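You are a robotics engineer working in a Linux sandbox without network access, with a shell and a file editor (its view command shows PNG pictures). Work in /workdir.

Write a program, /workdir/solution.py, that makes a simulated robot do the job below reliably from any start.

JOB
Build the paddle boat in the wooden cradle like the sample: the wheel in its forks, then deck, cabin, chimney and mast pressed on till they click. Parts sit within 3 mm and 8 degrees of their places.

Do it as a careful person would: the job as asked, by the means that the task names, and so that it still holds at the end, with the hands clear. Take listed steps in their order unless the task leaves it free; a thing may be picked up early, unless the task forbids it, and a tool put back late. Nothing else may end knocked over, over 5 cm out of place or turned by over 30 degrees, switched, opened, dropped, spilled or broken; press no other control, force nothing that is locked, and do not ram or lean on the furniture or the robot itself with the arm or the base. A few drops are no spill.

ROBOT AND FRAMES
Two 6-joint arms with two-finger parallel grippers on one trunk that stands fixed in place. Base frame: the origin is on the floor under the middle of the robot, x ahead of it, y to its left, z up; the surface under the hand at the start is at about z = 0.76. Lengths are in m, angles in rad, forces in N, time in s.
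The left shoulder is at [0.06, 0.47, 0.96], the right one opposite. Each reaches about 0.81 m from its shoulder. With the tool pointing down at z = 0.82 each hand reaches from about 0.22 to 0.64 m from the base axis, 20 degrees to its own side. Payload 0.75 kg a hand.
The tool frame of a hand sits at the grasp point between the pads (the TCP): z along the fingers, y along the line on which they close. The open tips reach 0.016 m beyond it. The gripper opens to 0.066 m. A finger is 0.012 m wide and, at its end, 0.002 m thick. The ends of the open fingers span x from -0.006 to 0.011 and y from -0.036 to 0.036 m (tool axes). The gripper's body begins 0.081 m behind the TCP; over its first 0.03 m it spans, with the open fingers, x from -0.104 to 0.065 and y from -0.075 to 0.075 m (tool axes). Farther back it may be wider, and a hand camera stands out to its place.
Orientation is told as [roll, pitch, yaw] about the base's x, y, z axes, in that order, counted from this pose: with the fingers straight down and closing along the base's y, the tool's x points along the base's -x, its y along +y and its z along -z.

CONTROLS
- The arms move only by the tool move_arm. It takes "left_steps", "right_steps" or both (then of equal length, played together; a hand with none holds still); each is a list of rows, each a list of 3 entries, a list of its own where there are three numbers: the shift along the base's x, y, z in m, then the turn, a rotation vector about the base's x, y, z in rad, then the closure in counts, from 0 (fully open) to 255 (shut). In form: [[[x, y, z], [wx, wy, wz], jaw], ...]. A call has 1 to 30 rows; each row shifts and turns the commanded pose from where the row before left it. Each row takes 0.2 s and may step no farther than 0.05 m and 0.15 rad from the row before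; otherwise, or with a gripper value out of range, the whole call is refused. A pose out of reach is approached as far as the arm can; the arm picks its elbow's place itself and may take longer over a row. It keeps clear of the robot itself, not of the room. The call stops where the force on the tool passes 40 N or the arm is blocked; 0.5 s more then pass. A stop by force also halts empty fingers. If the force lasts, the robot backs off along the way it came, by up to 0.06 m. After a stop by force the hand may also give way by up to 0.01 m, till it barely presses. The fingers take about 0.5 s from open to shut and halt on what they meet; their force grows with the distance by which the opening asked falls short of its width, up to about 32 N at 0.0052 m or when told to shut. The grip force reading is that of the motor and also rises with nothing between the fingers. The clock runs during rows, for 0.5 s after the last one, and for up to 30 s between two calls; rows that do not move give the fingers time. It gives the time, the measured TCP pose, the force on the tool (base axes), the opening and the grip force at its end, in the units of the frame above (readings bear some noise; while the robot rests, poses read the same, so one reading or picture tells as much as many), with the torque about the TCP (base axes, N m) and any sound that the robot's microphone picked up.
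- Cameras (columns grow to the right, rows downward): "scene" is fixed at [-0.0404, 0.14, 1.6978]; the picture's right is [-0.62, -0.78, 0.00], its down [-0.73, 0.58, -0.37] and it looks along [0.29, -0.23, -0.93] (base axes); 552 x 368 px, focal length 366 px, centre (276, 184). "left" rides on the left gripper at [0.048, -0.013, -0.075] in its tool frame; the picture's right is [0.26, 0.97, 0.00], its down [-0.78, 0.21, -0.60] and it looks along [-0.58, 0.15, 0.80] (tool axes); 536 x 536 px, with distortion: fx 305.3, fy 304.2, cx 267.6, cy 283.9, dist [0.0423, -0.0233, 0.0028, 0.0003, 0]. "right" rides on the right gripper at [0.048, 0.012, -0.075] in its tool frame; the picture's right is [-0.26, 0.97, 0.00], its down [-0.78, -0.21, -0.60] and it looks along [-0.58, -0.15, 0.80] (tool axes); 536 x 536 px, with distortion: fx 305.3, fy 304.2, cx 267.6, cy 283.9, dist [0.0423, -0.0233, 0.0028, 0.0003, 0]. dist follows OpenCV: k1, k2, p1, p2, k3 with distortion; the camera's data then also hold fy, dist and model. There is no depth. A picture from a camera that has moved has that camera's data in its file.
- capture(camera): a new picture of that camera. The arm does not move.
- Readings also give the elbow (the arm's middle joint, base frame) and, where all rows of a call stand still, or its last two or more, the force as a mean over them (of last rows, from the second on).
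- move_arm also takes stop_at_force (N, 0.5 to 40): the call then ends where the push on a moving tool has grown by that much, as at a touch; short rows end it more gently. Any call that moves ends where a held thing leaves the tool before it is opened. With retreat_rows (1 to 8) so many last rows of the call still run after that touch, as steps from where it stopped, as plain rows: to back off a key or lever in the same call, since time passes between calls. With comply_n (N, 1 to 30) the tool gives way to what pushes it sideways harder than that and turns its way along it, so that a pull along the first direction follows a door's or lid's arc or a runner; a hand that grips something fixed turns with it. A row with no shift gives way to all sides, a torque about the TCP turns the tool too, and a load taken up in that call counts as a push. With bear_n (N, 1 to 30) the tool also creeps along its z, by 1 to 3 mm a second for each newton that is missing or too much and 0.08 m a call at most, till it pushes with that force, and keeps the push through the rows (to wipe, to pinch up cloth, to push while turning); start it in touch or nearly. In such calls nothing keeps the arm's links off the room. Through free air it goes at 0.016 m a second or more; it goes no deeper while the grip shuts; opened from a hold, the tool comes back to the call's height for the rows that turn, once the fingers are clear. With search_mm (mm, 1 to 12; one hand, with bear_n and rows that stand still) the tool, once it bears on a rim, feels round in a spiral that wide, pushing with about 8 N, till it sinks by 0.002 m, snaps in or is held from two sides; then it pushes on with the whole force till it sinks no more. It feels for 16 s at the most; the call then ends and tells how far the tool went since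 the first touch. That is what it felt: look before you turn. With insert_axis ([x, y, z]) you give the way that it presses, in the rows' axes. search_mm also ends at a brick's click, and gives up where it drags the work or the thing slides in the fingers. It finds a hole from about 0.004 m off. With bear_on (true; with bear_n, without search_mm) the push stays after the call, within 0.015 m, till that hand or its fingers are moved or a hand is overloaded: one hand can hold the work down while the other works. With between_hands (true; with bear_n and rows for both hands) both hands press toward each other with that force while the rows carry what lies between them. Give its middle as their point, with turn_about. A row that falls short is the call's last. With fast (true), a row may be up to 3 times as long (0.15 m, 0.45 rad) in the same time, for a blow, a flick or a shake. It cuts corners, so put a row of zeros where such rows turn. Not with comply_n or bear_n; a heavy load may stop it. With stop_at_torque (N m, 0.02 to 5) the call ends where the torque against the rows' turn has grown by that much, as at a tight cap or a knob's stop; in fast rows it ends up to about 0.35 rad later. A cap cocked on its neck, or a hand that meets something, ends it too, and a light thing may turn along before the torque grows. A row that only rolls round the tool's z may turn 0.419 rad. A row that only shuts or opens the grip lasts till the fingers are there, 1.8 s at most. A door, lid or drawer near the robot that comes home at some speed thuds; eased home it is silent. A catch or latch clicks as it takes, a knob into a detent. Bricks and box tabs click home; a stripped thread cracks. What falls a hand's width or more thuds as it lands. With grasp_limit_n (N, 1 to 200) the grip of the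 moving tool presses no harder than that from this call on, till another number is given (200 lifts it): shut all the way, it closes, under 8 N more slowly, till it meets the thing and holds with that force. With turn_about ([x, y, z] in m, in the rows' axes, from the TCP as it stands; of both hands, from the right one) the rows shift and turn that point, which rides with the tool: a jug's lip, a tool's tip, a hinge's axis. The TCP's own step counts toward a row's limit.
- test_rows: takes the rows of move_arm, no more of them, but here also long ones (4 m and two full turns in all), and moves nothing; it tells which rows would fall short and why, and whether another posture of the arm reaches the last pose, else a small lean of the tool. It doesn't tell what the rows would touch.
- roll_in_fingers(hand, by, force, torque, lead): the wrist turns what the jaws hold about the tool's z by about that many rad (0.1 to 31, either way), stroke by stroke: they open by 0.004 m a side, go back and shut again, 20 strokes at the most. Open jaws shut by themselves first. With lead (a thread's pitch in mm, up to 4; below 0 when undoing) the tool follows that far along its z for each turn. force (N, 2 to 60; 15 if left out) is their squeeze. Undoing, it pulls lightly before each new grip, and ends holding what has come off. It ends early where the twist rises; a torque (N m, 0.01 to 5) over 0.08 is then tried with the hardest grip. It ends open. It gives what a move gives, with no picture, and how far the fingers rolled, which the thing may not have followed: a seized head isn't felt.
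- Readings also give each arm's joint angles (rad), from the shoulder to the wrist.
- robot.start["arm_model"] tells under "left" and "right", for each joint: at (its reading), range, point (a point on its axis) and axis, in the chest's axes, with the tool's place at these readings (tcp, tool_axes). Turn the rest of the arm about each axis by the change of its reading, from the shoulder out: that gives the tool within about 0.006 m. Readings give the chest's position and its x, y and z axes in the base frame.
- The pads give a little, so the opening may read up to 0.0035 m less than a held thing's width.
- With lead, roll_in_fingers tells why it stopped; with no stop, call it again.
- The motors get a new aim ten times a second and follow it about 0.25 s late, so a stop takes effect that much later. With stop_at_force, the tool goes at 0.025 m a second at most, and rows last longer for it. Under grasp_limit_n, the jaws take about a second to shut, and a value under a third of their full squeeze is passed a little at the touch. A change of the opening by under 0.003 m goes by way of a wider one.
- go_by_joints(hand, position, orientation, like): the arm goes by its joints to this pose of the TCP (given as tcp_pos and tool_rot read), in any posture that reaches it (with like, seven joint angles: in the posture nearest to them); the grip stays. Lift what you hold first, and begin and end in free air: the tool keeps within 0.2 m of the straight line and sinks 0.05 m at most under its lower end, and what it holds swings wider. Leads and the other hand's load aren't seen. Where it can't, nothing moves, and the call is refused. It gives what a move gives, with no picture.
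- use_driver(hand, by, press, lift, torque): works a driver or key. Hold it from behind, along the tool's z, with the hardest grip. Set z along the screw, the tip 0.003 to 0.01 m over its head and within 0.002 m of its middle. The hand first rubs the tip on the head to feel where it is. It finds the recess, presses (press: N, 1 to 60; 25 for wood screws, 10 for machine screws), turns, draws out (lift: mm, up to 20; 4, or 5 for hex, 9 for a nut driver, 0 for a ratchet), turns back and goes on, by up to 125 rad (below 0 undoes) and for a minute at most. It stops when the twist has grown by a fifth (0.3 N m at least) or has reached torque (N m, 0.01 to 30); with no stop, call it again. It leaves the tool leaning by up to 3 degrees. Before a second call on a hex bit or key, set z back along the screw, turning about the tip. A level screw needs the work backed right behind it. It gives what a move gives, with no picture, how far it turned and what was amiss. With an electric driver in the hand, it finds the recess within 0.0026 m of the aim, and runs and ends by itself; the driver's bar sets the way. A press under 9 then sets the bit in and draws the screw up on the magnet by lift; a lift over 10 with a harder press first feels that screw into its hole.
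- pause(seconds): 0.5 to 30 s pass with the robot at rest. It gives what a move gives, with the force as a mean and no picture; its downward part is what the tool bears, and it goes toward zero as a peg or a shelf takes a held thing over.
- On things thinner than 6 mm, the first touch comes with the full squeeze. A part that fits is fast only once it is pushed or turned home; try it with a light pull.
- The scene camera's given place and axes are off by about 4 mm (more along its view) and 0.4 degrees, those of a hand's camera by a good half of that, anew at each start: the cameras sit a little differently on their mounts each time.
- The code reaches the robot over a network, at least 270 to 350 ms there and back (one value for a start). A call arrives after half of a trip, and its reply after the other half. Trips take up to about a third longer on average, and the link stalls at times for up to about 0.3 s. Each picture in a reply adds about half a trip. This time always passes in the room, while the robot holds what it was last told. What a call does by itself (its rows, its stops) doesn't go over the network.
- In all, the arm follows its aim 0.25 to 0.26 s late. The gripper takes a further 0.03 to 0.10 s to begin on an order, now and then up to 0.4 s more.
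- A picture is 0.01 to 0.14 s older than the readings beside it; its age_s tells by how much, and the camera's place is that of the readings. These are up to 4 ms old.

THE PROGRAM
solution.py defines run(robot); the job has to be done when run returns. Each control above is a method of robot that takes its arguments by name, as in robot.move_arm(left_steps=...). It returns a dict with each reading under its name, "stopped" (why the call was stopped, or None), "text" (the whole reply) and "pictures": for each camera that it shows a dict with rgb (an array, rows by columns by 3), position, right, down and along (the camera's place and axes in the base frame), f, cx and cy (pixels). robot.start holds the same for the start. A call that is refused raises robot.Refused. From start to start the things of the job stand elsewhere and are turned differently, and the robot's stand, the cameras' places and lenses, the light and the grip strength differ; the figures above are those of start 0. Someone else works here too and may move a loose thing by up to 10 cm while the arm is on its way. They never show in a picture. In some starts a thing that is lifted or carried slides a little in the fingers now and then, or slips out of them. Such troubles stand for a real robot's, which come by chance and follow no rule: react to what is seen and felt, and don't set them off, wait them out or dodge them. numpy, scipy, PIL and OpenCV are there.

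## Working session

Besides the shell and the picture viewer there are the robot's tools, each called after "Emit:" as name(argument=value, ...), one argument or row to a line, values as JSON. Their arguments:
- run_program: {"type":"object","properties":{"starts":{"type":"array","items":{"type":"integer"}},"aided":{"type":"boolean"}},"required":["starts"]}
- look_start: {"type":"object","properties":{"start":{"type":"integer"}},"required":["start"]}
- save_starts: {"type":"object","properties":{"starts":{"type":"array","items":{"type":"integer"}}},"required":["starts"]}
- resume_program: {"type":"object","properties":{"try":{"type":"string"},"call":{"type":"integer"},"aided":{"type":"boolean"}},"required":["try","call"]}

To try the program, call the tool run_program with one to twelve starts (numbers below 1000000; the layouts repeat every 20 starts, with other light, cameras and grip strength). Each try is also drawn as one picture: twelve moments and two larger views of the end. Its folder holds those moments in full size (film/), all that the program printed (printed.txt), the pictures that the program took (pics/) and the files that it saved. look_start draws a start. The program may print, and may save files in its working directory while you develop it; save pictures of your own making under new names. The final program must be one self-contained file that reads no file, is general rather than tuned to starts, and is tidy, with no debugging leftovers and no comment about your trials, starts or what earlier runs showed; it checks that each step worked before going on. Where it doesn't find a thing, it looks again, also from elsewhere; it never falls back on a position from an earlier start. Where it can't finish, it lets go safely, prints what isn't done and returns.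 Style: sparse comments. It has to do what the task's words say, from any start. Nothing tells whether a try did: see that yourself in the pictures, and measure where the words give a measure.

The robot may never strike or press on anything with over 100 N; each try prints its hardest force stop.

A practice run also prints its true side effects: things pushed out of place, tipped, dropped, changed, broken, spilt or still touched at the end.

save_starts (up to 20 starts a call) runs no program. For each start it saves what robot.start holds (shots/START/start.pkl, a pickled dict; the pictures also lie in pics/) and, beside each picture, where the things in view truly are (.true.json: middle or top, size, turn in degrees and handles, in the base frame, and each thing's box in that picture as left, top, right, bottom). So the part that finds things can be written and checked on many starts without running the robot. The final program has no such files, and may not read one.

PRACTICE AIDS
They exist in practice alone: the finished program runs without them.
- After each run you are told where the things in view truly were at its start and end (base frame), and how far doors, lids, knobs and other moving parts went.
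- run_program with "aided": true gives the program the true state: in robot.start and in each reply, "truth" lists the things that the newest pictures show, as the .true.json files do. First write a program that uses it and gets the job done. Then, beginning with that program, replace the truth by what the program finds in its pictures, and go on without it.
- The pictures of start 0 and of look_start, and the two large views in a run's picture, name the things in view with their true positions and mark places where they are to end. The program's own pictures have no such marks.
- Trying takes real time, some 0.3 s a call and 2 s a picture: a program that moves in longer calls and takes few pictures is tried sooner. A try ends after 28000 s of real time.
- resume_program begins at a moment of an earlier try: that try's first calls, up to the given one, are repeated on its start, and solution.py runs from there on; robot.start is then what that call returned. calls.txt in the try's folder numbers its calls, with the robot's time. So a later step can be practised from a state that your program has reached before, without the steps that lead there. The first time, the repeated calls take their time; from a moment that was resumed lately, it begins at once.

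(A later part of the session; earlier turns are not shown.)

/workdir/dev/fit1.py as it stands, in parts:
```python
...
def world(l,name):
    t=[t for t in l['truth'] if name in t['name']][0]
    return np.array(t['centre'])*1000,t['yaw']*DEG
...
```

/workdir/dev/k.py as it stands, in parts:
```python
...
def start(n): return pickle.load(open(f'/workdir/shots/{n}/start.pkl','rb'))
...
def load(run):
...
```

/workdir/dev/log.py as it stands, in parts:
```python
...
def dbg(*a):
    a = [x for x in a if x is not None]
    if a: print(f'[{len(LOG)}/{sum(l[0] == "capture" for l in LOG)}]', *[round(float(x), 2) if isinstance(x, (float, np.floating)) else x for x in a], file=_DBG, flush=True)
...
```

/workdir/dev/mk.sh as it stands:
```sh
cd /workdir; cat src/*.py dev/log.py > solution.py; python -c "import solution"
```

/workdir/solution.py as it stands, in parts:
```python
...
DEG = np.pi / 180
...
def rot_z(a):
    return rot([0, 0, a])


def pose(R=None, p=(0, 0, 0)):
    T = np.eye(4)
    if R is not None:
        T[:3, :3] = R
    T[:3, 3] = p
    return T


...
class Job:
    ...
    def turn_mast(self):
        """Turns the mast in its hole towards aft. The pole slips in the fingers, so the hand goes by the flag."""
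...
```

View /workdir/pics/z.png

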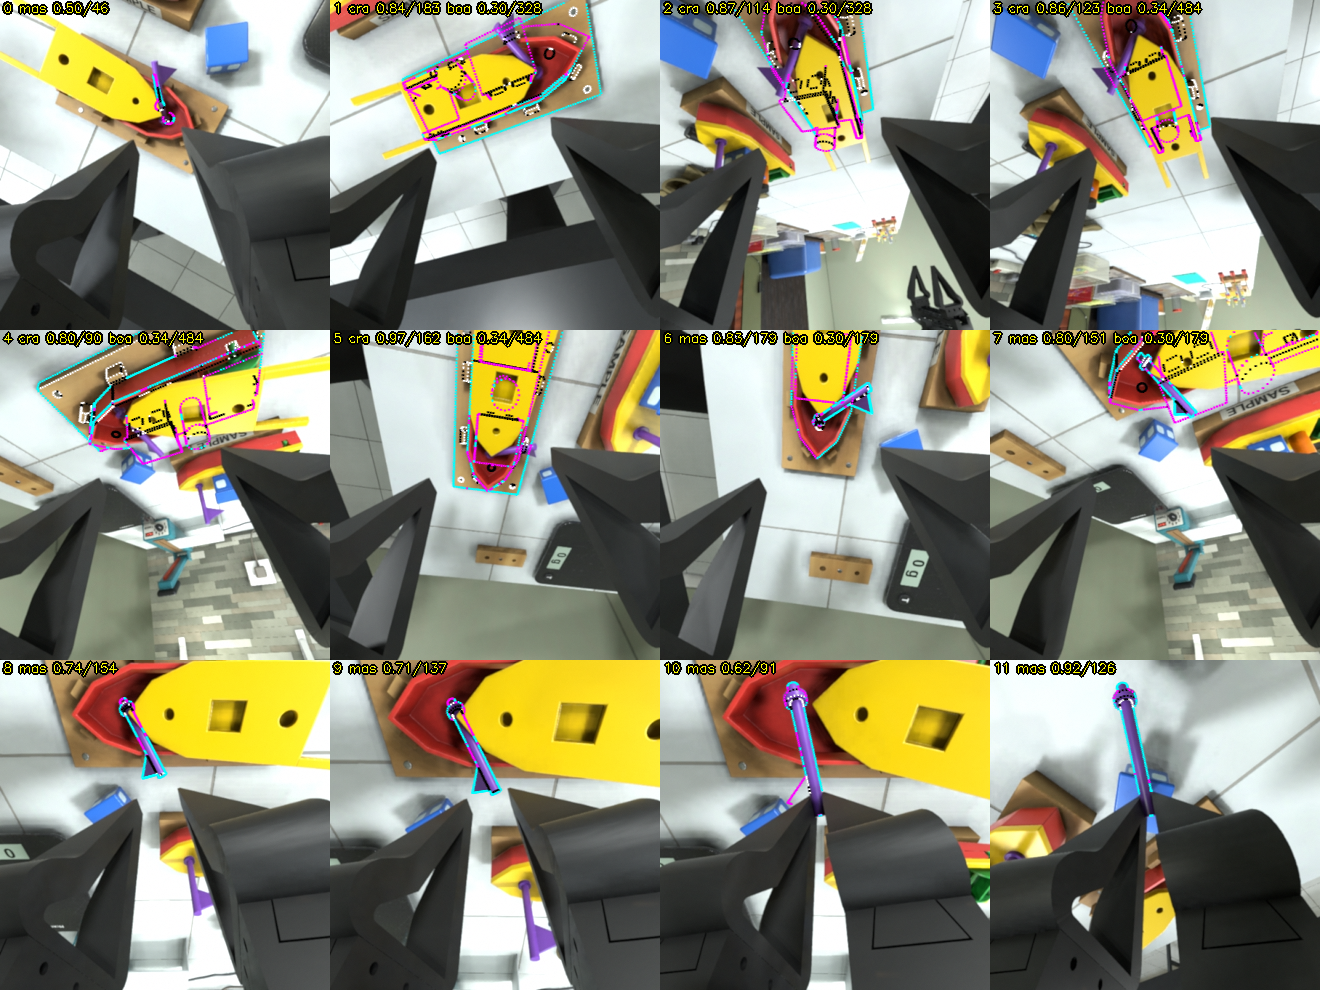

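```bash
cd /workdir/dev; python st.py 057_start6106 "[126,127,128,129,132,133,134,135,140,141,142,143]" 330 4 full; python - <<'EOF'
from k import *
L=load('057_start6106')
for i in list(range(308,315))+list(range(333,338))+list(range(353,358)):
    n,k,r=L['log'][i]
    if n!='capture': print(i,n,len(k.get('left_steps',[])),r['left_tcp_pos'],r['left_gripper_width'],r['left_gripper_force'],r['left_force'],r.get('heard'),r['stopped'])
EOF
```

```text
308 move_arm 6 [0.3942, 0.1279, 0.7942] 0.0658 0.0 [0.7, -0.4, -1.0] None None
309 move_arm 6 [0.3924, 0.1307, 0.7826] 0.0658 0.0 [-4.7, 5.9, 3.2] None None
310 move_arm 6 [0.3934, 0.1294, 0.7833] 0.0658 0.1 [-4.8, 4.7, 2.7] None None
311 move_arm 5 [0.3935, 0.1293, 0.7832] 0.0527 32.0 [-4.1, 5.0, 2.7] None None
312 move_arm 4 [0.3957, 0.1264, 0.8193] 0.0 16.5 [1.8, -3.0, 0.3] None stopped in row 4 (left hand): the held thing left the tool; the commanded pose is now the measured one
313 move_arm 5 [0.3956, 0.1265, 0.8191] 0.0142 0.0 [1.6, -1.7, 0.7] None None
314 move_arm 6 [0.3844, 0.1229, 0.8656] 0.0142 0.1 [5.4, -7.0, -4.6] None None
333 move_arm 4 [0.3867, 0.1317, 0.7828] 0.0657 0.0 [-4.6, 6.6, 2.6] None None
334 move_arm 6 [0.3869, 0.131, 0.783] 0.0657 0.0 [-3.7, 3.8, 2.3] None None
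335 move_arm 5 [0.387, 0.1311, 0.7828] 0.0527 31.9 [-2.9, 2.5, 2.9] None None
336 move_arm 4 [0.3893, 0.1274, 0.8207] 0.0 24.5 [2.9, -1.7, 0.2] None stopped in row 4 (left hand): the held thing left the tool; the commanded pose is now the measured one
337 move_arm 5 [0.3892, 0.1276, 0.8205] 0.0142 0.0 [2.1, -2.1, -0.5] None None
353 move_arm 6 [0.3831, 0.1246, 0.7936] 0.066 0.1 [0.2, 0.0, -2.1] None None
354 move_arm 6 [0.3824, 0.1273, 0.7847] 0.066 0.0 [-3.0, 3.3, 4.0] None None
355 move_arm 5 [0.3826, 0.1275, 0.7841] 0.053 31.8 [-0.3, 0.6, 3.8] None None
356 move_arm 4 [0.3824, 0.1267, 0.8193] 0.053 31.8 [0.1, -0.3, -7.4] None None
```

View /workdir/pics/z.png

```text
The path /workdir/pics/z.png does not exist. Please provide a valid path.
```

```bash
cd /workdir/dev; python st.py 057_start6106 "[126,127,128,129,132,133,134,135,140,141,142,143]" 330 4 full; ls -la ../pics/z.png
```

```text
-rw-r--r-- 1 agent agent 1991846 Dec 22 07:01 ../pics/z.png
```

View /workdir/pics/z.png

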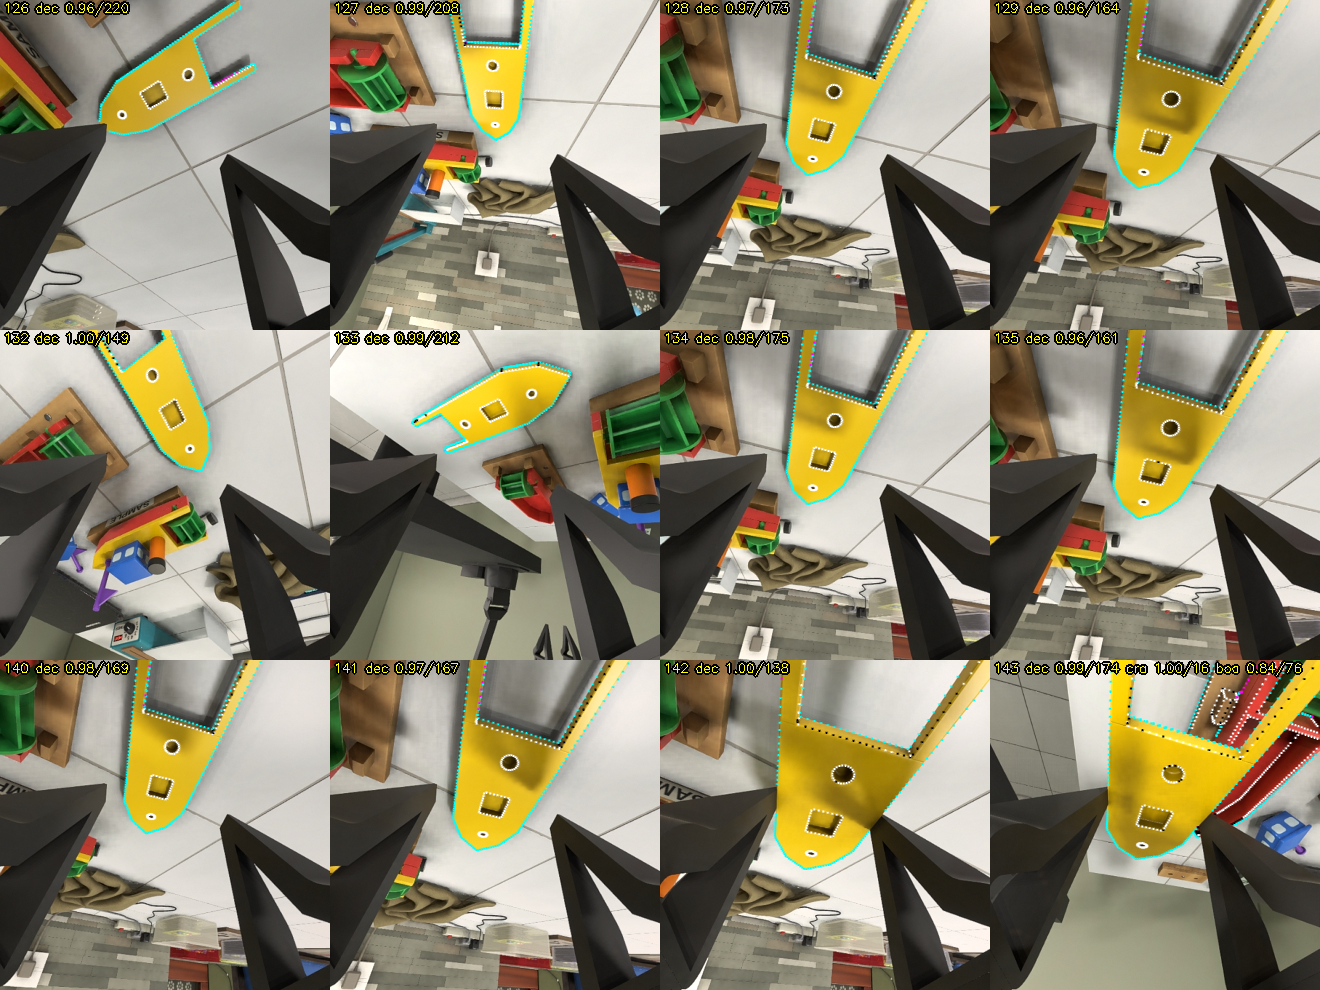

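```bash
cd /workdir; cat >> dev/log.py <<'EOF'
def skew_mast(angles):
    """Fits the mast turned on purpose, to exercise turn_mast."""
    import zlib
    st = {}
    _carry, _check = Job.carry_out, Job.check_fit
    def carry_out(self, part, aside=False):
        if part is self.world.mast and not aside and 'home' not in st:
            a = angles[zlib.crc32(self.link.robot.start['pictures']['scene']['rgb'].tobytes()) % len(angles)]
            st['home'] = part.home; part.home = part.home @ pose(rot_z(a * DEG)); dbg('## skew', a)
        return _carry(self, part, aside)
    def check_fit(self, arm, part):
        if part is self.world.mast and 'home' in st: part.home = st['home']
        return _check(self, arm, part)
    Job.carry_out, Job.check_fit = carry_out, check_fit
EOF
sh dev/mk.sh; echo "skew_mast([9, -9, 14, -20, 35, -50, 100, -110, 12, -12])" >> solution.py
```

```text
(no output)
```

Emit:
run_program(
  starts=[6200,6201,6202,6203,6204,6205,6206],
)

```text
start 6200: the program ran to its end; ended at 792 s after 346 calls; force stops 0; side effects: none; picture: runs/058_start6200/film.png
truly, at the start (base frame, m): red hull middle [0.299, 0.206, 0.774], turned 160.0 degrees; green paddle wheel middle [0.333, 0.11, 0.779], turned -103.0 degrees; yellow deck middle [0.279, -0.256, 0.766], turned -104.0 degrees; blue cabin middle [0.375, -0.176, 0.778], turned -107.0 degrees; orange chimney middle [0.363, -0.305, 0.782], turned 139.0 degrees; purple mast middle [0.349, -0.118, 0.774], turned 103.0 degrees; glued sample boat middle [0.452, 0.026, 0.817], turned -90.0 degrees; marker pen middle [0.505, 0.05, 0.769], turned -78.0 degrees; kitchen scale tare button middle [0.469, -0.305, 0.779], slid to -0.0 (shut 0.0, open 0.002); kitchen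 scale middle [0.555, -0.25, 0.769], turned -90.0 degrees; olive towel middle [0.645, 0.15, 0.781]; sealer timer middle [0.677, -0.166, 0.79], turned to -51.4 degrees (shut -120.0, open 120.0)
truly, at the end (base frame, m): red hull middle [0.325, -0.037, 0.784], turned -90.0 degrees; green paddle wheel middle [0.325, 0.027, 0.791], turned -90.0 degrees; yellow deck middle [0.325, -0.037, 0.798], turned -90.0 degrees; blue cabin middle [0.325, -0.047, 0.816], turned -89.0 degrees; orange chimney middle [0.324, -0.011, 0.82], turned 129.0 degrees; purple mast middle [0.325, -0.075, 0.831], turned 89.0 degrees; kitchen scale tare button middle [0.469, -0.305, 0.779], slid to -0.0 (shut 0.0, open 0.002); kitchen scale middle [0.555, -0.25, 0.769], turned -90.0 degrees
truly, parts that move: kitchen scale tare button slides from 0 (shut) to 2 (open) mm: -0 at the start, -0 to -0 on the way, -0 at the end; sealer timer turns from -120 (shut) to 120 (open) degrees: -51.4 at the start, -51.4 to -51.4 on the way, -51.4 at the end; sealer arm turns from -20 (shut) to 0 (open) degrees: -20 at the start, -20 to -20 on the way, -20 at the end
The boat is built.
calls 346 pictures 106 real 745 cpu 133

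start 6201: the program ran to its end; ended at 1253 s after 541 calls; force stops 0; side effects: none; picture: runs/058_start6201/film.png
truly, at the start (base frame, m): red hull middle [0.393, 0.327, 0.774], turned -9.0 degrees; green paddle wheel middle [0.471, 0.204, 0.779], turned -105.0 degrees; yellow deck middle [0.415, -0.221, 0.766], turned 169.0 degrees; blue cabin middle [0.471, -0.088, 0.778], turned -14.0 degrees; orange chimney middle [0.582, -0.024, 0.782], turned -106.0 degrees; purple mast middle [0.438, 0.009, 0.774], turned -126.0 degrees; kitchen scale tare button middle [0.569, -0.205, 0.779], slid to -0.0 (shut 0.0, open 0.002); glued sample boat middle [0.552, 0.126, 0.817], turned -90.0 degrees; kitchen scale middle [0.655, -0.15, 0.769], turned -90.0 degrees; marker pen middle [0.605, 0.15, 0.769], turned -78.0 degrees
truly, at the end (base frame, m): red hull middle [0.424, 0.065, 0.784], turned -90.0 degrees; green paddle wheel middle [0.425, 0.129, 0.791], turned -90.0 degrees; yellow deck middle [0.424, 0.065, 0.798], turned -90.0 degrees; blue cabin middle [0.424, 0.055, 0.816], turned 90.0 degrees; orange chimney middle [0.424, 0.091, 0.82], turned -96.0 degrees; purple mast middle [0.424, 0.027, 0.831], turned 91.0 degrees; kitchen scale tare button middle [0.569, -0.205, 0.779], slid to -0.0 (shut 0.0, open 0.002); glued sample boat middle [0.552, 0.126, 0.817], turned -90.0 degrees
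truly, parts that move: kitchen scale tare button slides from 0 (shut) to 2 (open) mm: -0 at the start, -0 to -0 on the way, -0 at the end; sealer timer turns from -120 (shut) to 120 (open) degrees: -51.4 at the start, -51.4 to -51.4 on the way, -51.4 at the end; sealer arm turns from -20 (shut) to 0 (open) degrees: -20 at the start, -20 to -20 on the way, -20 at the end
the chimney does not sit in its place
the boat does not sit in the cradle
something keeps the fingers from the chimney
The boat is built.
calls 541 pictures 170 real 1136 cpu 200

start 6202: the program ran to its end; ended at 894 s after 412 calls; force stops 0; side effects: none; picture: runs/058_start6202/film.png
truly, at the start (base frame, m): red hull middle [0.36, 0.297, 0.774], turned -84.0 degrees; green paddle wheel middle [0.457, 0.207, 0.779], turned -70.0 degrees; yellow deck middle [0.34, -0.164, 0.766], turned -93.0 degrees; blue cabin middle [0.435, -0.24, 0.778], turned 68.0 degrees; orange chimney middle [0.424, -0.074, 0.782], turned -146.0 degrees; purple mast middle [0.436, -0.153, 0.764], turned -70.0 degrees; kitchen scale tare button middle [0.569, -0.205, 0.779], slid to -0.0 (shut 0.0, open 0.002); kitchen scale middle [0.655, -0.15, 0.769], turned -90.0 degrees; glued sample boat middle [0.552, 0.126, 0.817], turned -90.0 degrees; marker pen middle [0.605, 0.15, 0.769], turned -78.0 degrees; sealer timer middle [0.777, -0.067, 0.79], turned to -51.4 degrees (shut -120.0, open 120.0)
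truly, at the end (base frame, m): red hull middle [0.424, 0.065, 0.784], turned -90.0 degrees; green paddle wheel middle [0.424, 0.129, 0.791], turned -89.0 degrees; yellow deck middle [0.424, 0.065, 0.798], turned -90.0 degrees; blue cabin middle [0.424, 0.055, 0.816], turned 90.0 degrees; orange chimney middle [0.424, 0.091, 0.82], turned 169.0 degrees; purple mast middle [0.425, 0.027, 0.831], turned 87.0 degrees; kitchen scale tare button middle [0.569, -0.205, 0.779], slid to -0.0 (shut 0.0, open 0.002); glued sample boat middle [0.552, 0.126, 0.817], turned -90.0 degrees
truly, parts that move: kitchen scale tare button slides from 0 (shut) to 2 (open) mm: -0 at the start, -0 to -0 on the way, -0 at the end; sealer timer turns from -120 (shut) to 120 (open) degrees: -51.4 at the start, -51.4 to -51.4 on the way, -51.4 at the end
the mast's flag does not point aft
The boat is built.
calls 412 pictures 128 real 801 cpu 143

start 6203: the program ran to its end; ended at 862 s after 373 calls; force stops 0; side effects: none; picture: runs/058_start6203/film.png
truly, at the start (base frame, m): red hull middle [0.369, 0.31, 0.774], turned 168.0 degrees; green paddle wheel middle [0.32, 0.146, 0.779], turned -71.0 degrees; yellow deck middle [0.285, -0.199, 0.766], turned -90.0 degrees; blue cabin middle [0.399, -0.274, 0.778], turned 35.0 degrees; orange chimney middle [0.369, 0.055, 0.792], turned -83.0 degrees; purple mast middle [0.428, -0.016, 0.77], turned 0.0 degrees; glued sample boat middle [0.502, 0.076, 0.817], turned -90.0 degrees; marker pen middle [0.555, 0.1, 0.769], turned -78.0 degrees; olive towel middle [0.695, 0.2, 0.781]; kitchen scale tare button middle [0.519, -0.255, 0.779], slid to -0.0 (shut 0.0, open 0.002); kitchen scale middle [0.605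, -0.2, 0.769], turned -90.0 degrees; power bank middle [0.784, 0.23, 0.768], turned -90.0 degrees
truly, at the end (base frame, m): red hull middle [0.375, 0.015, 0.784], turned -91.0 degrees; green paddle wheel middle [0.376, 0.078, 0.791], turned -91.0 degrees; yellow deck middle [0.375, 0.015, 0.798], turned -91.0 degrees; blue cabin middle [0.375, 0.004, 0.816], turned 89.0 degrees; orange chimney middle [0.375, 0.04, 0.82], turned -33.0 degrees; purple mast middle [0.374, -0.024, 0.831], turned 88.0 degrees; kitchen scale tare button middle [0.519, -0.255, 0.779], slid to -0.0 (shut 0.0, open 0.002); kitchen scale middle [0.605, -0.2, 0.769], turned -90.0 degrees; glued sample boat middle [0.502, 0.076, 0.817], turned -90.0 degrees
truly, parts that move: kitchen scale tare button slides from 0 (shut) to 2 (open) mm: -0 at the start, -0 to -0 on the way, -0 at the end; sealer timer turns from -120 (shut) to 120 (open) degrees: -51.4 at the start, -51.4 to -51.4 on the way, -51.4 at the end; tool cupboard door turns from 0 (shut) to 108 (open) degrees: 0 at the start, 0 to 0 on the way, 0 at the end; top stock drawer slides from 0 (shut) to 475 (open) mm: 0 at the start, 0 to 0 on the way, 0 at the end; second stock drawer slides from 0 (shut) to 475 (open) mm: 0 at the start, 0 to 0 on the way, 0 at the end; sealer arm turns from -20 (shut) to 0 (open) degrees: -20 at the start, -20 to -20 on the way, -20 at the end
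The boat is built.
calls 373 pictures 109 real 791 cpu 139

start 6204: the program ran to its end; ended at 988 s after 430 calls; force stops 0; side effects: none; picture: runs/058_start6204/film.png
truly, at the start (base frame, m): red hull middle [0.337, 0.387, 0.774], turned -60.0 degrees; green paddle wheel middle [0.423, 0.248, 0.779], turned -90.0 degrees; yellow deck middle [0.372, -0.047, 0.766], turned 23.0 degrees; blue cabin middle [0.478, 0.054, 0.778], turned 74.0 degrees; orange chimney middle [0.309, -0.148, 0.782], turned -84.0 degrees; purple mast middle [0.376, 0.074, 0.774], turned -41.0 degrees; kitchen scale tare button middle [0.519, -0.155, 0.779], slid to -0.0 (shut 0.0, open 0.002); glued sample boat middle [0.502, 0.176, 0.817], turned -90.0 degrees; kitchen scale middle [0.605, -0.1, 0.769], turned -90.0 degrees; marker pen middle [0.555, 0.2, 0.769], turned -78.0 degrees; sealer timer middle [0.727, -0.017, 0.79], turned to -51.4 degrees (shut -120.0, open 120.0)
truly, at the end (base frame, m): red hull middle [0.374, 0.115, 0.784], turned -90.0 degrees; green paddle wheel middle [0.376, 0.178, 0.791], turned -91.0 degrees; yellow deck middle [0.374, 0.115, 0.798], turned -90.0 degrees; blue cabin middle [0.374, 0.105, 0.816], turned 90.0 degrees; orange chimney middle [0.374, 0.141, 0.82], turned -106.0 degrees; purple mast middle [0.375, 0.077, 0.831], turned 89.0 degrees; glued sample boat middle [0.502, 0.176, 0.817], turned -90.0 degrees; kitchen scale tare button middle [0.519, -0.155, 0.779], slid to -0.0 (shut 0.0, open 0.002); marker pen middle [0.555, 0.2, 0.769], turned -78.0 degrees
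truly, parts that move: kitchen scale tare button slides from 0 (shut) to 2 (open) mm: -0 at the start, -0 to -0 on the way, -0 at the end; sealer timer turns from -120 (shut) to 120 (open) degrees: -51.4 at the start, -51.4 to -51.4 on the way, -51.4 at the end; tool cupboard door turns from 0 (shut) to 108 (open) degrees: 0 at the start, 0 to 0 on the way, 0 at the end; top stock drawer slides from 0 (shut) to 475 (open) mm: 0 at the start, 0 to 0 on the way, 0 at the end; second stock drawer slides from 0 (shut) to 475 (open) mm: 0 at the start, 0 to 0 on the way, 0 at the end; sealer arm turns from -20 (shut) to 0 (open) degrees: -20 at the start, -20 to -20 on the way, -20 at the end
The boat is built.
calls 430 pictures 129 real 883 cpu 145

start 6205: the program ran to its end; ended at 1021 s after 458 calls; force stops 0; side effects: none; picture: runs/058_start6205/film.png
truly, at the start (base frame, m): red hull middle [0.43, 0.239, 0.774], turned -51.0 degrees; green paddle wheel middle [0.38, 0.11, 0.779], turned -90.0 degrees; yellow deck middle [0.252, -0.272, 0.766], turned -95.0 degrees; blue cabin middle [0.377, -0.337, 0.778], turned 45.0 degrees; orange chimney middle [0.254, 0.033, 0.782], turned 158.0 degrees; purple mast middle [0.359, -0.1, 0.772], turned 36.0 degrees; glued sample boat middle [0.452, 0.026, 0.817], turned -90.0 degrees; marker pen middle [0.505, 0.05, 0.769], turned -78.0 degrees; kitchen scale tare button middle [0.469, -0.305, 0.779], slid to -0.0 (shut 0.0, open 0.002); kitchen scale middle [0.555, -0.25, 0.769], turned -90.0 degrees
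truly, at the end (base frame, m): red hull middle [0.324, -0.036, 0.784], turned -90.0 degrees; green paddle wheel middle [0.323, 0.027, 0.791], turned -90.0 degrees; yellow deck middle [0.324, -0.036, 0.798], turned -90.0 degrees; blue cabin middle [0.324, -0.046, 0.816], turned 90.0 degrees; orange chimney middle [0.324, -0.01, 0.82], turned 157.0 degrees; purple mast middle [0.324, -0.074, 0.831], turned 93.0 degrees; kitchen scale tare button middle [0.469, -0.305, 0.779], slid to -0.0 (shut 0.0, open 0.002); kitchen scale middle [0.555, -0.25, 0.769], turned -90.0 degrees
truly, parts that move: kitchen scale tare button slides from 0 (shut) to 2 (open) mm: -0 at the start, -0 to -0 on the way, -0 at the end; sealer timer turns from -120 (shut) to 120 (open) degrees: -51.4 at the start, -51.4 to -51.4 on the way, -51.4 at the end
All parts sit in their places, but not all of them were heard to click.
calls 458 pictures 121 real 865 cpu 141

start 6206: the program ran to its end; ended at 923 s after 405 calls; force stops 0; side effects: none; picture: runs/058_start6206/film.png
truly, at the start (base frame, m): red hull middle [0.355, 0.258, 0.774], turned 20.0 degrees; green paddle wheel middle [0.409, 0.104, 0.779], turned -128.0 degrees; yellow deck middle [0.307, -0.251, 0.766], turned -101.0 degrees; blue cabin middle [0.526, -0.115, 0.778], turned -55.0 degrees; orange chimney middle [0.462, -0.193, 0.782], turned 91.0 degrees; purple mast middle [0.405, -0.159, 0.768], turned -19.0 degrees; glued sample boat middle [0.502, 0.026, 0.817], turned -90.0 degrees; kitchen scale tare button middle [0.519, -0.305, 0.779], slid to -0.0 (shut 0.0, open 0.002); marker pen middle [0.555, 0.05, 0.769], turned -78.0 degrees; kitchen scale middle [0.605, -0.25, 0.769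], turned -90.0 degrees; olive towel middle [0.695, 0.149, 0.781]; sealer timer middle [0.727, -0.167, 0.79], turned to -51.4 degrees (shut -120.0, open 120.0)
truly, at the end (base frame, m): red hull middle [0.375, -0.035, 0.784], turned -91.0 degrees; green paddle wheel middle [0.377, 0.028, 0.791], turned -91.0 degrees; yellow deck middle [0.375, -0.035, 0.798], turned -91.0 degrees; blue cabin middle [0.374, -0.046, 0.816], turned -91.0 degrees; orange chimney middle [0.375, -0.01, 0.82], turned 136.0 degrees; purple mast middle [0.374, -0.074, 0.831], turned 90.0 degrees; kitchen scale tare button middle [0.519, -0.305, 0.779], slid to -0.0 (shut 0.0, open 0.002); kitchen scale middle [0.605, -0.25, 0.769], turned -90.0 degrees
truly, parts that move: kitchen scale tare button slides from 0 (shut) to 2 (open) mm: -0 at the start, -0 to -0 on the way, -0 at the end; sealer timer turns from -120 (shut) to 120 (open) degrees: -51.4 at the start, -51.4 to -51.4 on the way, -51.4 at the end; tool cupboard door turns from 0 (shut) to 108 (open) degrees: 0 at the start, 0 to 0 on the way, 0 at the end; top stock drawer slides from 0 (shut) to 475 (open) mm: 0 at the start, 0 to 0 on the way, 0 at the end; second stock drawer slides from 0 (shut) to 475 (open) mm: 0 at the start, 0 to 0 on the way, 0 at the end; sealer arm turns from -20 (shut) to 0 (open) degrees: -20 at the start, -20 to -20 on the way, -20 at the end
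The boat is built.
calls 405 pictures 127 real 828 cpu 146
```

```bash
cd /workdir; for d in runs/058_*; do echo == $d; grep -A60 '## skew' $d/dbg.txt | grep -E 'skew|turn|mast sits|flag|heard|!!|^\S+ mast'; done
```

```text
== runs/058_start6200
[227/78] ## skew 14
[227/78] mast right left True 7.6
[265/89]   heard snap
[271/91]   mast sits [ 0.  -0.1  0.1  0.  -0.1 14.5] 0.97 snaps 4 pops 0
[281/94]   turn 15.29 0.73 45 [ 0.1  0.2  0.2  0.7 -0.1 15.3] [-2.0, -1.6, 4.2]
[283/95]   turn 15.05 0.71 45 [-0.   0.5  0.3  0.8 -0.2 15. ] [8.3, 10.1, -2.5]
[284/95]   heard pop
[285/96]   turn 5.28 0.75 47 [ 0.6  0.7  0.   0.6 -0.   5.3] [8.0, 9.7, -2.4]
[287/97]   turn -1.37 0.76 50 [ 0.6  0.9  0.3  0.4  0.2 -1.4] [7.8, 9.2, -1.3]
[292/99]   mast sits [-0.1  0.3  1.   0.5  0.  -1.1] 0.92 snaps 4 pops 1
[298/100]   heard snap
[345/106]   flag -1.45 0.91
== runs/058_start6201
[394/139] ## skew 35
[394/139] mast right left True 7.7
[440/152]   heard snap
[446/154]   mast sits [-0.1 -0.2  0.5  0.1 -0.  34.7] 0.97 snaps 4 pops 0
[457/157]   turn 34.25 0.88 85 [ 0.1 -0.2  0.5 -0.1  0.2 34.2] [-9.1, 11.4, 1.5]
[458/157]   heard pop
[459/158]   turn 8.24 0.94 83 [ 0.8 -1.   1.1  0.1  0.2  8.2] [-14.4, 13.8, -0.2]
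[461/159]   turn 0.13 0.93 81 [ 0.7 -1.2  1.1 -0.1 -0.1  0.1] [-15.8, 14.9, -1.1]
[466/161]   mast sits [-0.5 -0.3  0.7 -0.2  0.3  0.5] 0.97 snaps 4 pops 1
[471/162]   heard snap
[495/164]   heard pop
[535/168]   heard snap
== runs/058_start6202
[221/75] ## skew -9
[221/75] mast right left True 9.0
[293/96]   heard snap
[299/98]   mast sits [-0.  -0.  -0.1  0.   0.1 -8.1] 0.97 snaps 4 pops 0
[311/101]   turn -8.32 0.94 66 [-0.  -0.9  0.1 -0.5 -0.2 -8.3] [-7.9, 7.6, 1.7]
[313/102]   turn -8.19 0.96 85 [-0.2  0.2  1.  -1.1 -0.2 -8.2] [15.4, -14.5, 0.6]
[315/103]   turn -7.59 0.94 94 [-0.1  0.1  0.9 -0.7 -0.2 -7.6] [15.3, -12.9, -0.8]
[317/104]   turn -6.38 0.93 98 [-0.  -0.4  0.5 -0.6 -0.3 -6.4] [4.9, -5.0, -2.3]
[319/105]   turn 8.09 0.9 95 [-0.2  0.   0.1 -1.2 -0.1  8.1] [12.9, -12.6, 0.0]
[321/106]   turn 6.53 0.92 89 [-0.3  0.4  0.2 -1.  -0.   6.5] [-10.3, 9.3, 1.0]
[323/107]   turn 5.51 0.91 73 [-0.1 -0.3  0.1 -1.4 -0.3  5.5] [-11.7, 10.7, 0.1]
[325/108]   turn 5.79 0.87 61 [-0.2  0.3  0.1 -0.6 -0.1  5.8] [-11.2, 10.2, 0.8]
[327/109]   turn 154.95 0.97 77 [ -0.1  -0.5   0.2  -1.2   1.6 154.9] [-11.6, 10.7, -0.9]
[328/109]   heard pop
[329/110]   turn -19.06 0.97 77 [ -1.1  -0.2   0.1  -0.7   0.2 -19.1] [-16.4, 14.2, -1.3]
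[330/110]   heard snap
[335/112]   mast sits [ -0.   -0.1   0.1  -0.1  -0.1 -24.1] 0.8 snaps 5 pops 1
[335/112] !! the mast's flag does not point aft
[339/114]   flag -19.41 0.9
[349/117]   turn -19.94 0.87 73 [  0.1  -0.1   0.   -0.1   0.2 -19.9] [-5.6, 5.9, 2.7]
[351/118]   turn -20.33 0.96 106 [ -0.1  -0.1   0.7  -0.8  -0.1 -20.3] [14.5, -13.4, -0.7]
[353/119]   turn -2.57 0.92 110 [-0.1 -0.1  0.3 -0.8 -0.2 -2.6] [13.3, -14.0, 0.0]
[355/120]   turn -2.43 0.89 108 [-0.1 -0.1  0.6 -0.9 -0.5 -2.4] [13.9, -14.4, -1.6]
== runs/058_start6203
[252/82] ## skew -12
[252/82] mast right left True 9.1
[291/93]   heard snap
[297/95]   mast sits [ -0.2  -0.2   2.1  -0.4   0.2 -11.3] 0.92 snaps 4 pops 0
[310/98]   turn -11.72 0.94 60 [ -0.   -0.3   0.2  -0.3  -0.  -11.7] [-6.3, -7.0, 1.3]
[311/98]   heard pop
[312/99]   turn -7.56 0.93 71 [ 0.6  0.2  0.3 -0.  -0.4 -7.6] [-8.7, -10.4, 0.4]
[314/100]   turn -0.22 0.93 71 [ 0.6  0.3  0.4  0.1 -0.2 -0.2] [-11.9, -13.1, -0.7]
[319/102]   mast sits [-0.   0.   0.9  0.2  0.3 -0.3] 0.97 snaps 4 pops 1
[327/103]   heard snap
[339/104]   heard pop
[366/107]   heard snap
[372/109]   flag -1.4 0.97
== runs/058_start6204
[242/83] ## skew 12
[242/83] mast left right True 8.5
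[342/112]   heard snap
[349/114]   mast sits [-0.1  0.3 -0.1  0.4  0.2 12.4] 0.92 snaps 4 pops 0
[360/117]   turn 11.9 0.88 71 [-0.1  0.1  0.4 -0.   0.4 11.9] [-2.0, 2.5, 3.7]
[362/118]   turn 11.71 0.94 103 [-0.1  0.2  0.7  0.   0.  11.7] [2.3, -2.0, -3.7]
[364/119]   turn 11.63 0.87 80 [ 0.2 -0.1  0.6 -0.1 -0.4 11.6] [7.0, -8.8, -3.8]
[365/119]   heard pop
[366/120]   turn -0.75 0.92 86 [-0.1 -0.8  0.5 -0.4 -0.4 -0.7] [7.6, -7.8, -3.2]
[371/122]   mast sits [ 0.3 -0.2  0.1 -0.1 -0.1 -0.4] 0.98 snaps 4 pops 1
[376/123]   heard snap
== runs/058_start6205
[225/78] ## skew 14
[225/78] mast right left True 7.5
[275/93]   heard snap
[281/95]   mast sits [ 0.  -0.   0.   0.1 -0.1 13.2] 0.95 snaps 4 pops 0
[293/98]   turn 14.19 0.73 47 [-0.   0.2  0.4  0.1 -0.2 14.2] [1.7, 2.5, -0.2]
[295/99]   turn 13.87 0.77 50 [-0.1  0.2  0.4  0.  -0.2 13.9] [10.0, 10.3, -1.4]
[296/99]   heard pop
[297/100]   turn 8.19 0.92 61 [-0.3  0.   0.5  0.2 -0.1  8.2] [8.8, 8.1, -1.7]
[298/100]   heard pop
[299/101]   turn 4.21 0.85 58 [-0.6 -0.2  0.4 -0.8 -0.3  4.2] [7.5, 8.2, -1.1]
[304/103]   mast sits [-0.   0.2  0.1  0.6 -0.1  2.8] 0.92 snaps 4 pops 2
[312/104]   heard pop
[339/107]   heard snap
[351/108]   heard pop
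== runs/058_start6206
[227/76] ## skew -12
[227/76] mast left right True 6.0
[322/105]   heard snap
[328/107]   mast sits [  0.   -0.   -0.   -0.   -0.  -11.8] 0.9 snaps 4 pops 0
[338/110]   turn -11.63 0.9 72 [  0.1  -0.1   0.4  -0.3  -0.3 -11.6] [1.3, 1.7, 4.9]
[340/111]   turn -12.23 0.95 77 [  0.3  -0.3   0.1   0.   -0.8 -12.2] [-9.8, -11.9, 0.6]
[342/112]   turn -10.94 0.85 90 [ -0.   -0.1   0.5  -0.4   0.2 -10.9] [0.0, -0.4, 5.3]
[344/113]   turn -11.08 0.88 74 [ -0.2  -0.1   0.5  -0.5   0.2 -11.1] [-8.1, -12.1, 1.3]
[346/114]   turn -11.57 0.93 101 [ -0.2   0.2   1.2  -0.2  -0.2 -11.6] [-5.3, -8.7, 1.6]
[348/115]   turn 21.21 0.95 114 [-0.1  0.1  0.9 -1.3 -1.  21.2] [-9.1, -11.9, 0.8]
[350/116]   turn 20.68 0.91 74 [-0.1 -0.1 -0.   0.  -0.4 20.7] [10.6, 11.4, -1.1]
[352/117]   turn 21.19 0.94 101 [-0.3  0.2  1.5 -0.7  0.2 21.2] [11.8, 12.1, -1.0]
[354/118]   turn 5.99 0.93 103 [-0.3  0.1  1.4 -0.5  0.   6. ] [12.3, 12.8, -0.7]
[355/118]   heard pop
[356/119]   turn 0.32 0.95 106 [-0.8  0.7  1.4  0.  -0.4  0.3] [4.8, 5.6, -2.4]
[357/119]   heard snap
[361/121]   mast sits [-0.1  0.1  0.1  0.1 -0.   2. ] 0.95 snaps 5 pops 1
[372/122]   heard pop
```

```bash
cd /workdir; for s in 6205 6203 6206; do echo == $s; awk '/turn /{f=1} f' runs/058_start$s/dbg.txt | grep -v -E 'review|\] +turn'; done
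```

```text
== 6205
[296/99]   heard pop
[298/100]   heard pop
[304/103]   seat [-0.2 -0.6  0.1 -0.1 -0.3 -0.3] 0.81 765
[304/103]   mast sits [-0.   0.2  0.1  0.6 -0.1  2.8] 0.92 snaps 4 pops 2
[308/104]   fingertips on mast [-0.8 -0.4 -0. ] 3.1
[309/104]   thumb 4 [-1.4 -0.4 -0.3] 5.1
[310/104]   thumb 8 [-1.6 -0.2 -0.4] 8.2
[311/104]   thumb 12 [-2.  -0.7 -0.5] 8.9
[312/104]   heard pop
[312/104]   thumb 17 [-2.1 -0.9 -0.6] 12.9
[318/105]   fingertips on chimney [-0.7 -0.1  0.2] 5.1
[319/105]   thumb 4 [-1.2 -1.1  0.2] 3.0
[320/105]   thumb 8 [-1.2 -1.   0.1] 7.8
[321/105]   thumb 12 [-1.2 -1.1 -0. ] 9.1
[322/105]   thumb 17 [-1.3 -1.1 -0.1] 15.1
[323/105]   thumb 23 [-1.3 -1.2 -0.2] 20.0
[329/106]   fingertips on cabin [ 0.2 -2.3  2. ] 3.3
[330/106]   thumb 4 [ 0.1 -2.1  1.9] 4.0
[331/106]   thumb 8 [ 0.1 -2.1  1.7] 8.3
[332/106]   thumb 12 [ 0.1 -2.3  1.6] 10.6
[333/106]   thumb 17 [ 0.1 -2.3  1.4] 18.1
[334/106]   thumb 23 [ 0.  -2.3  1.3] 18.4
[339/107]   heard snap
[339/107]   fingertips on deck [1.4 1.5 2. ] 5.7
[346/108]   fingertips on mast [0.4 1.3 0.5] 3.8
[347/108]   thumb 4 [0.4 1.8 0.4] -0.3
[348/108]   thumb 8 [0.5 1.8 0.2] 7.1
[349/108]   thumb 12 [0.5 1.8 0.1] 12.8
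[350/108]   thumb 17 [0.5 1.9 0. ] 16.2
[351/108]   heard pop
[356/109]   fingertips on chimney [-0.  -0.9  0.3] 3.3
[357/109]   thumb 4 [-0.3 -1.3  0.2] 4.4
[358/109]   thumb 8 [-0.6 -1.8  0.3] 3.9
[359/109]   thumb 12 [-0.2 -1.3 -0. ] 15.0
[360/109]   thumb 17 [-0.2 -1.4 -0.1] 16.7
[361/109]   thumb 23 [-0.3 -1.4 -0.1] 20.2
[366/110]   fingertips on cabin [0.1 0.1 2.4] 5.1
[367/110]   thumb 4 [ 0.4 -0.1  2.5] 0.8
[368/110]   thumb 8 [0.7 0.1 2.1] 11.4
[369/110]   thumb 12 [0.7 0.3 2.1] 10.5
[370/110]   thumb 17 [0.7 0.3 2. ] 14.0
[371/110]   thumb 23 [0.7 0.2 1.9] 19.6
[376/111]   heard snap
[376/111]   fingertips on deck [0.9 1.5 2.1] 5.8
[381/112]   fingertips on mast [-0.3  0.   0.7] 3.6
[382/112]   thumb 4 [-0.8  0.8  0.4] 5.8
[383/112]   thumb 8 [-0.9  0.8  0.4] 6.7
[384/112]   thumb 12 [-1.   0.7  0.3] 13.0
[385/112]   heard pop
[385/112]   thumb 17 [-1.2  0.3  0.1] 15.1
[390/113]   fingertips on chimney [ 0.7 -0.8  1.2] 3.5
[391/113]   thumb 4 [ 0.7 -1.3  1.4] 3.6
[392/113]   thumb 8 [ 0.1 -2.   0.3] 3.1
[393/113]   thumb 12 [ 0.1 -2.1  0.2] 9.9
[394/113]   thumb 17 [ 0.  -2.1  0.1] 15.6
[395/113]   thumb 23 [-0.3 -2.5  0.1] 13.7
[400/114]   fingertips on cabin [-0.3  0.1  1.9] 5.5
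[401/114]   thumb 4 [-0.5  0.2  2.1] 0.6
[402/114]   thumb 8 [-0.6  0.2  1.7] 5.1
[403/114]   thumb 12 [-0.5  0.3  1.7] 8.2
[404/114]   thumb 17 [-0.5  0.2  1.5] 12.6
[405/114]   thumb 23 [-0.5  0.3  1.4] 15.6
[411/115]   heard snap
[411/115]   fingertips on deck [0.7 1.4 1.9] 6.1
[417/116]   fingertips on mast [-0.1  0.3  1.3] 2.8
[418/116]   thumb 4 [-1.4  0.6  1.1] 2.1
[419/116]   thumb 8 [-1.7  0.5  0.5] 2.1
[420/116]   thumb 12 [-1.8  0.3  0.3] 9.6
[421/116]   thumb 17 [-1.9  0.2  0.2] 13.3
[427/117]   fingertips on chimney [-0.5 -0.3  0.5] 2.4
[428/117]   thumb 4 [-0.7 -0.4  0.6] 0.0
[429/117]   thumb 8 [-0.6 -0.3  0.4] 3.9
[430/117]   thumb 12 [-0.7 -0.4  0.3] 8.8
[431/117]   thumb 17 [-0.6 -0.5  0.1] 14.1
[432/117]   thumb 23 [-0.6 -0.5 -0. ] 19.3
[437/118]   fingertips on cabin [ 0.5 -0.1  2.1] 6.7
[438/118]   thumb 4 [0.9 0.3 2.4] 1.8
[439/118]   thumb 8 [0.8 0.3 2.2] 4.3
[440/118]   thumb 12 [1.1 0.5 1.9] 10.8
[441/118]   thumb 17 [1.  0.5 1.8] 11.2
[442/118]   thumb 23 [1.1 0.5 1.7] 17.7
[447/119]   fingertips on deck [0.5 1.2 2. ] 4.5
[448/119]   thumb 4 [0.3 1.2 2. ] 2.0
[449/119]   thumb 8 [0.4 1.3 1.7] 5.6
[450/119]   thumb 12 [0.3 1.  1.6] 6.6
[451/119]   thumb 17 [0.2 0.9 1.6] 9.8
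[452/119]   thumb 23 [0.1 0.8 1.4] 13.4
[457/121]   seat [-0.1 -0.9  0.5 -0.3  0.1 -0.2] 0.86 1049
[457/121]   flag 3.59 0.97
== 6203
[311/98]   heard pop
[319/102]   seat [-0.3  0.   0.1 -0.3 -0.3  1.1] 0.85 713
[319/102]   mast sits [-0.   0.   0.9  0.2  0.3 -0.3] 0.97 snaps 4 pops 1
[325/103]   fingertips on mast [0.3 0.8 2.6] 4.2
[326/103]   thumb 4 [-1.   0.3  1.7] 2.0
[327/103]   heard snap
[327/103]   thumb 8 [-1.6 -0.2  0.8] 5.6
[335/104]   fingertips on mast [-0.1 -0.2  1.2] 2.9
[336/104]   thumb 4 [-1.5 -1.6  0.9] -0.1
[337/104]   thumb 8 [-1.7 -2.4  0.5] 6.5
[338/104]   thumb 12 [-2.  -2.7  0.3] 11.4
[339/104]   heard pop
[339/104]   thumb 17 [-2.2 -2.8  0.2] 14.9
[345/105]   fingertips on chimney [0.9 0.6 1.8] 4.5
[346/105]   thumb 4 [-0.5  0.2  1.8] 0.3
[347/105]   thumb 8 [-0.6  0.8  1.7] 3.5
[348/105]   thumb 12 [-0.5  1.2  1.5] 10.0
[349/105]   thumb 17 [-0.4  1.3  1.4] 15.0
[350/105]   thumb 23 [-0.3  1.3  1.4] 19.9
[355/106]   fingertips on cabin [ 1.  -1.1  3.9] 5.4
[356/106]   thumb 4 [ 0.9 -0.3  3.4] 1.8
[357/106]   thumb 8 [0.7 0.  3.3] 7.0
[358/106]   thumb 12 [0.6 0.4 3.3] 8.0
[359/106]   thumb 17 [0.4 0.9 3.2] 12.3
[360/106]   thumb 23 [0.4 1.2 3.5] 15.0
[366/107]   heard snap
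[366/107]   fingertips on deck [ 0.8 -0.   1.8] 5.7
[372/109]   seat [-1.1  0.   0.9 -0.1  0.2 -0.9] 0.71 889
[372/109]   flag -1.4 0.97
== 6206
[355/118]   heard pop
[357/119]   heard snap
[361/121]   seat [-0.6 -0.2 -0.1 -0.2 -0.2 -0.8] 0.86 744
[361/121]   mast sits [-0.1  0.1  0.1  0.1 -0.   2. ] 0.95 snaps 5 pops 1
[368/122]   fingertips on mast [-0.7 -0.7  1.2] 3.6
[369/122]   thumb 4 [-1.2 -1.8  0.2] 5.7
[370/122]   thumb 8 [-1.4 -2.   0.1] 10.0
[371/122]   thumb 12 [-1.5 -2.1  0.2] 8.2
[372/122]   heard pop
[372/122]   thumb 17 [-2.1 -2.2  0.1] 14.2
[377/123]   fingertips on chimney [1.  1.1 1.8] 2.3
[378/123]   thumb 4 [1.2 0.6 2.1] 3.1
[379/123]   thumb 8 [0.9 0.3 1.7] 6.0
[380/123]   thumb 12 [ 0.6 -0.1  1.6] 7.2
[381/123]   thumb 17 [ 0.4 -0.2  1.4] 14.7
[382/123]   thumb 23 [ 0.3 -0.5  1.3] 15.0
[388/124]   fingertips on cabin [ 0.9 -1.7  3.2] 4.8
[389/124]   thumb 4 [ 0.  -2.3  3. ] 0.3
[390/124]   thumb 8 [ 0.1 -2.3  2.7] 5.1
[391/124]   thumb 12 [ 0.  -2.1  2.6] 9.8
[392/124]   thumb 17 [-0.1 -1.7  2.5] 14.4
[393/124]   thumb 23 [-0.4 -1.1  2.3] 14.7
[399/125]   heard snap
[399/125]   fingertips on deck [0.5 0.4 2.2] 5.8
[404/127]   seat [-0.5 -0.5  0.4 -0.1  0.1 -0.8] 0.89 1021
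[404/127]   flag 1.76 0.98
```

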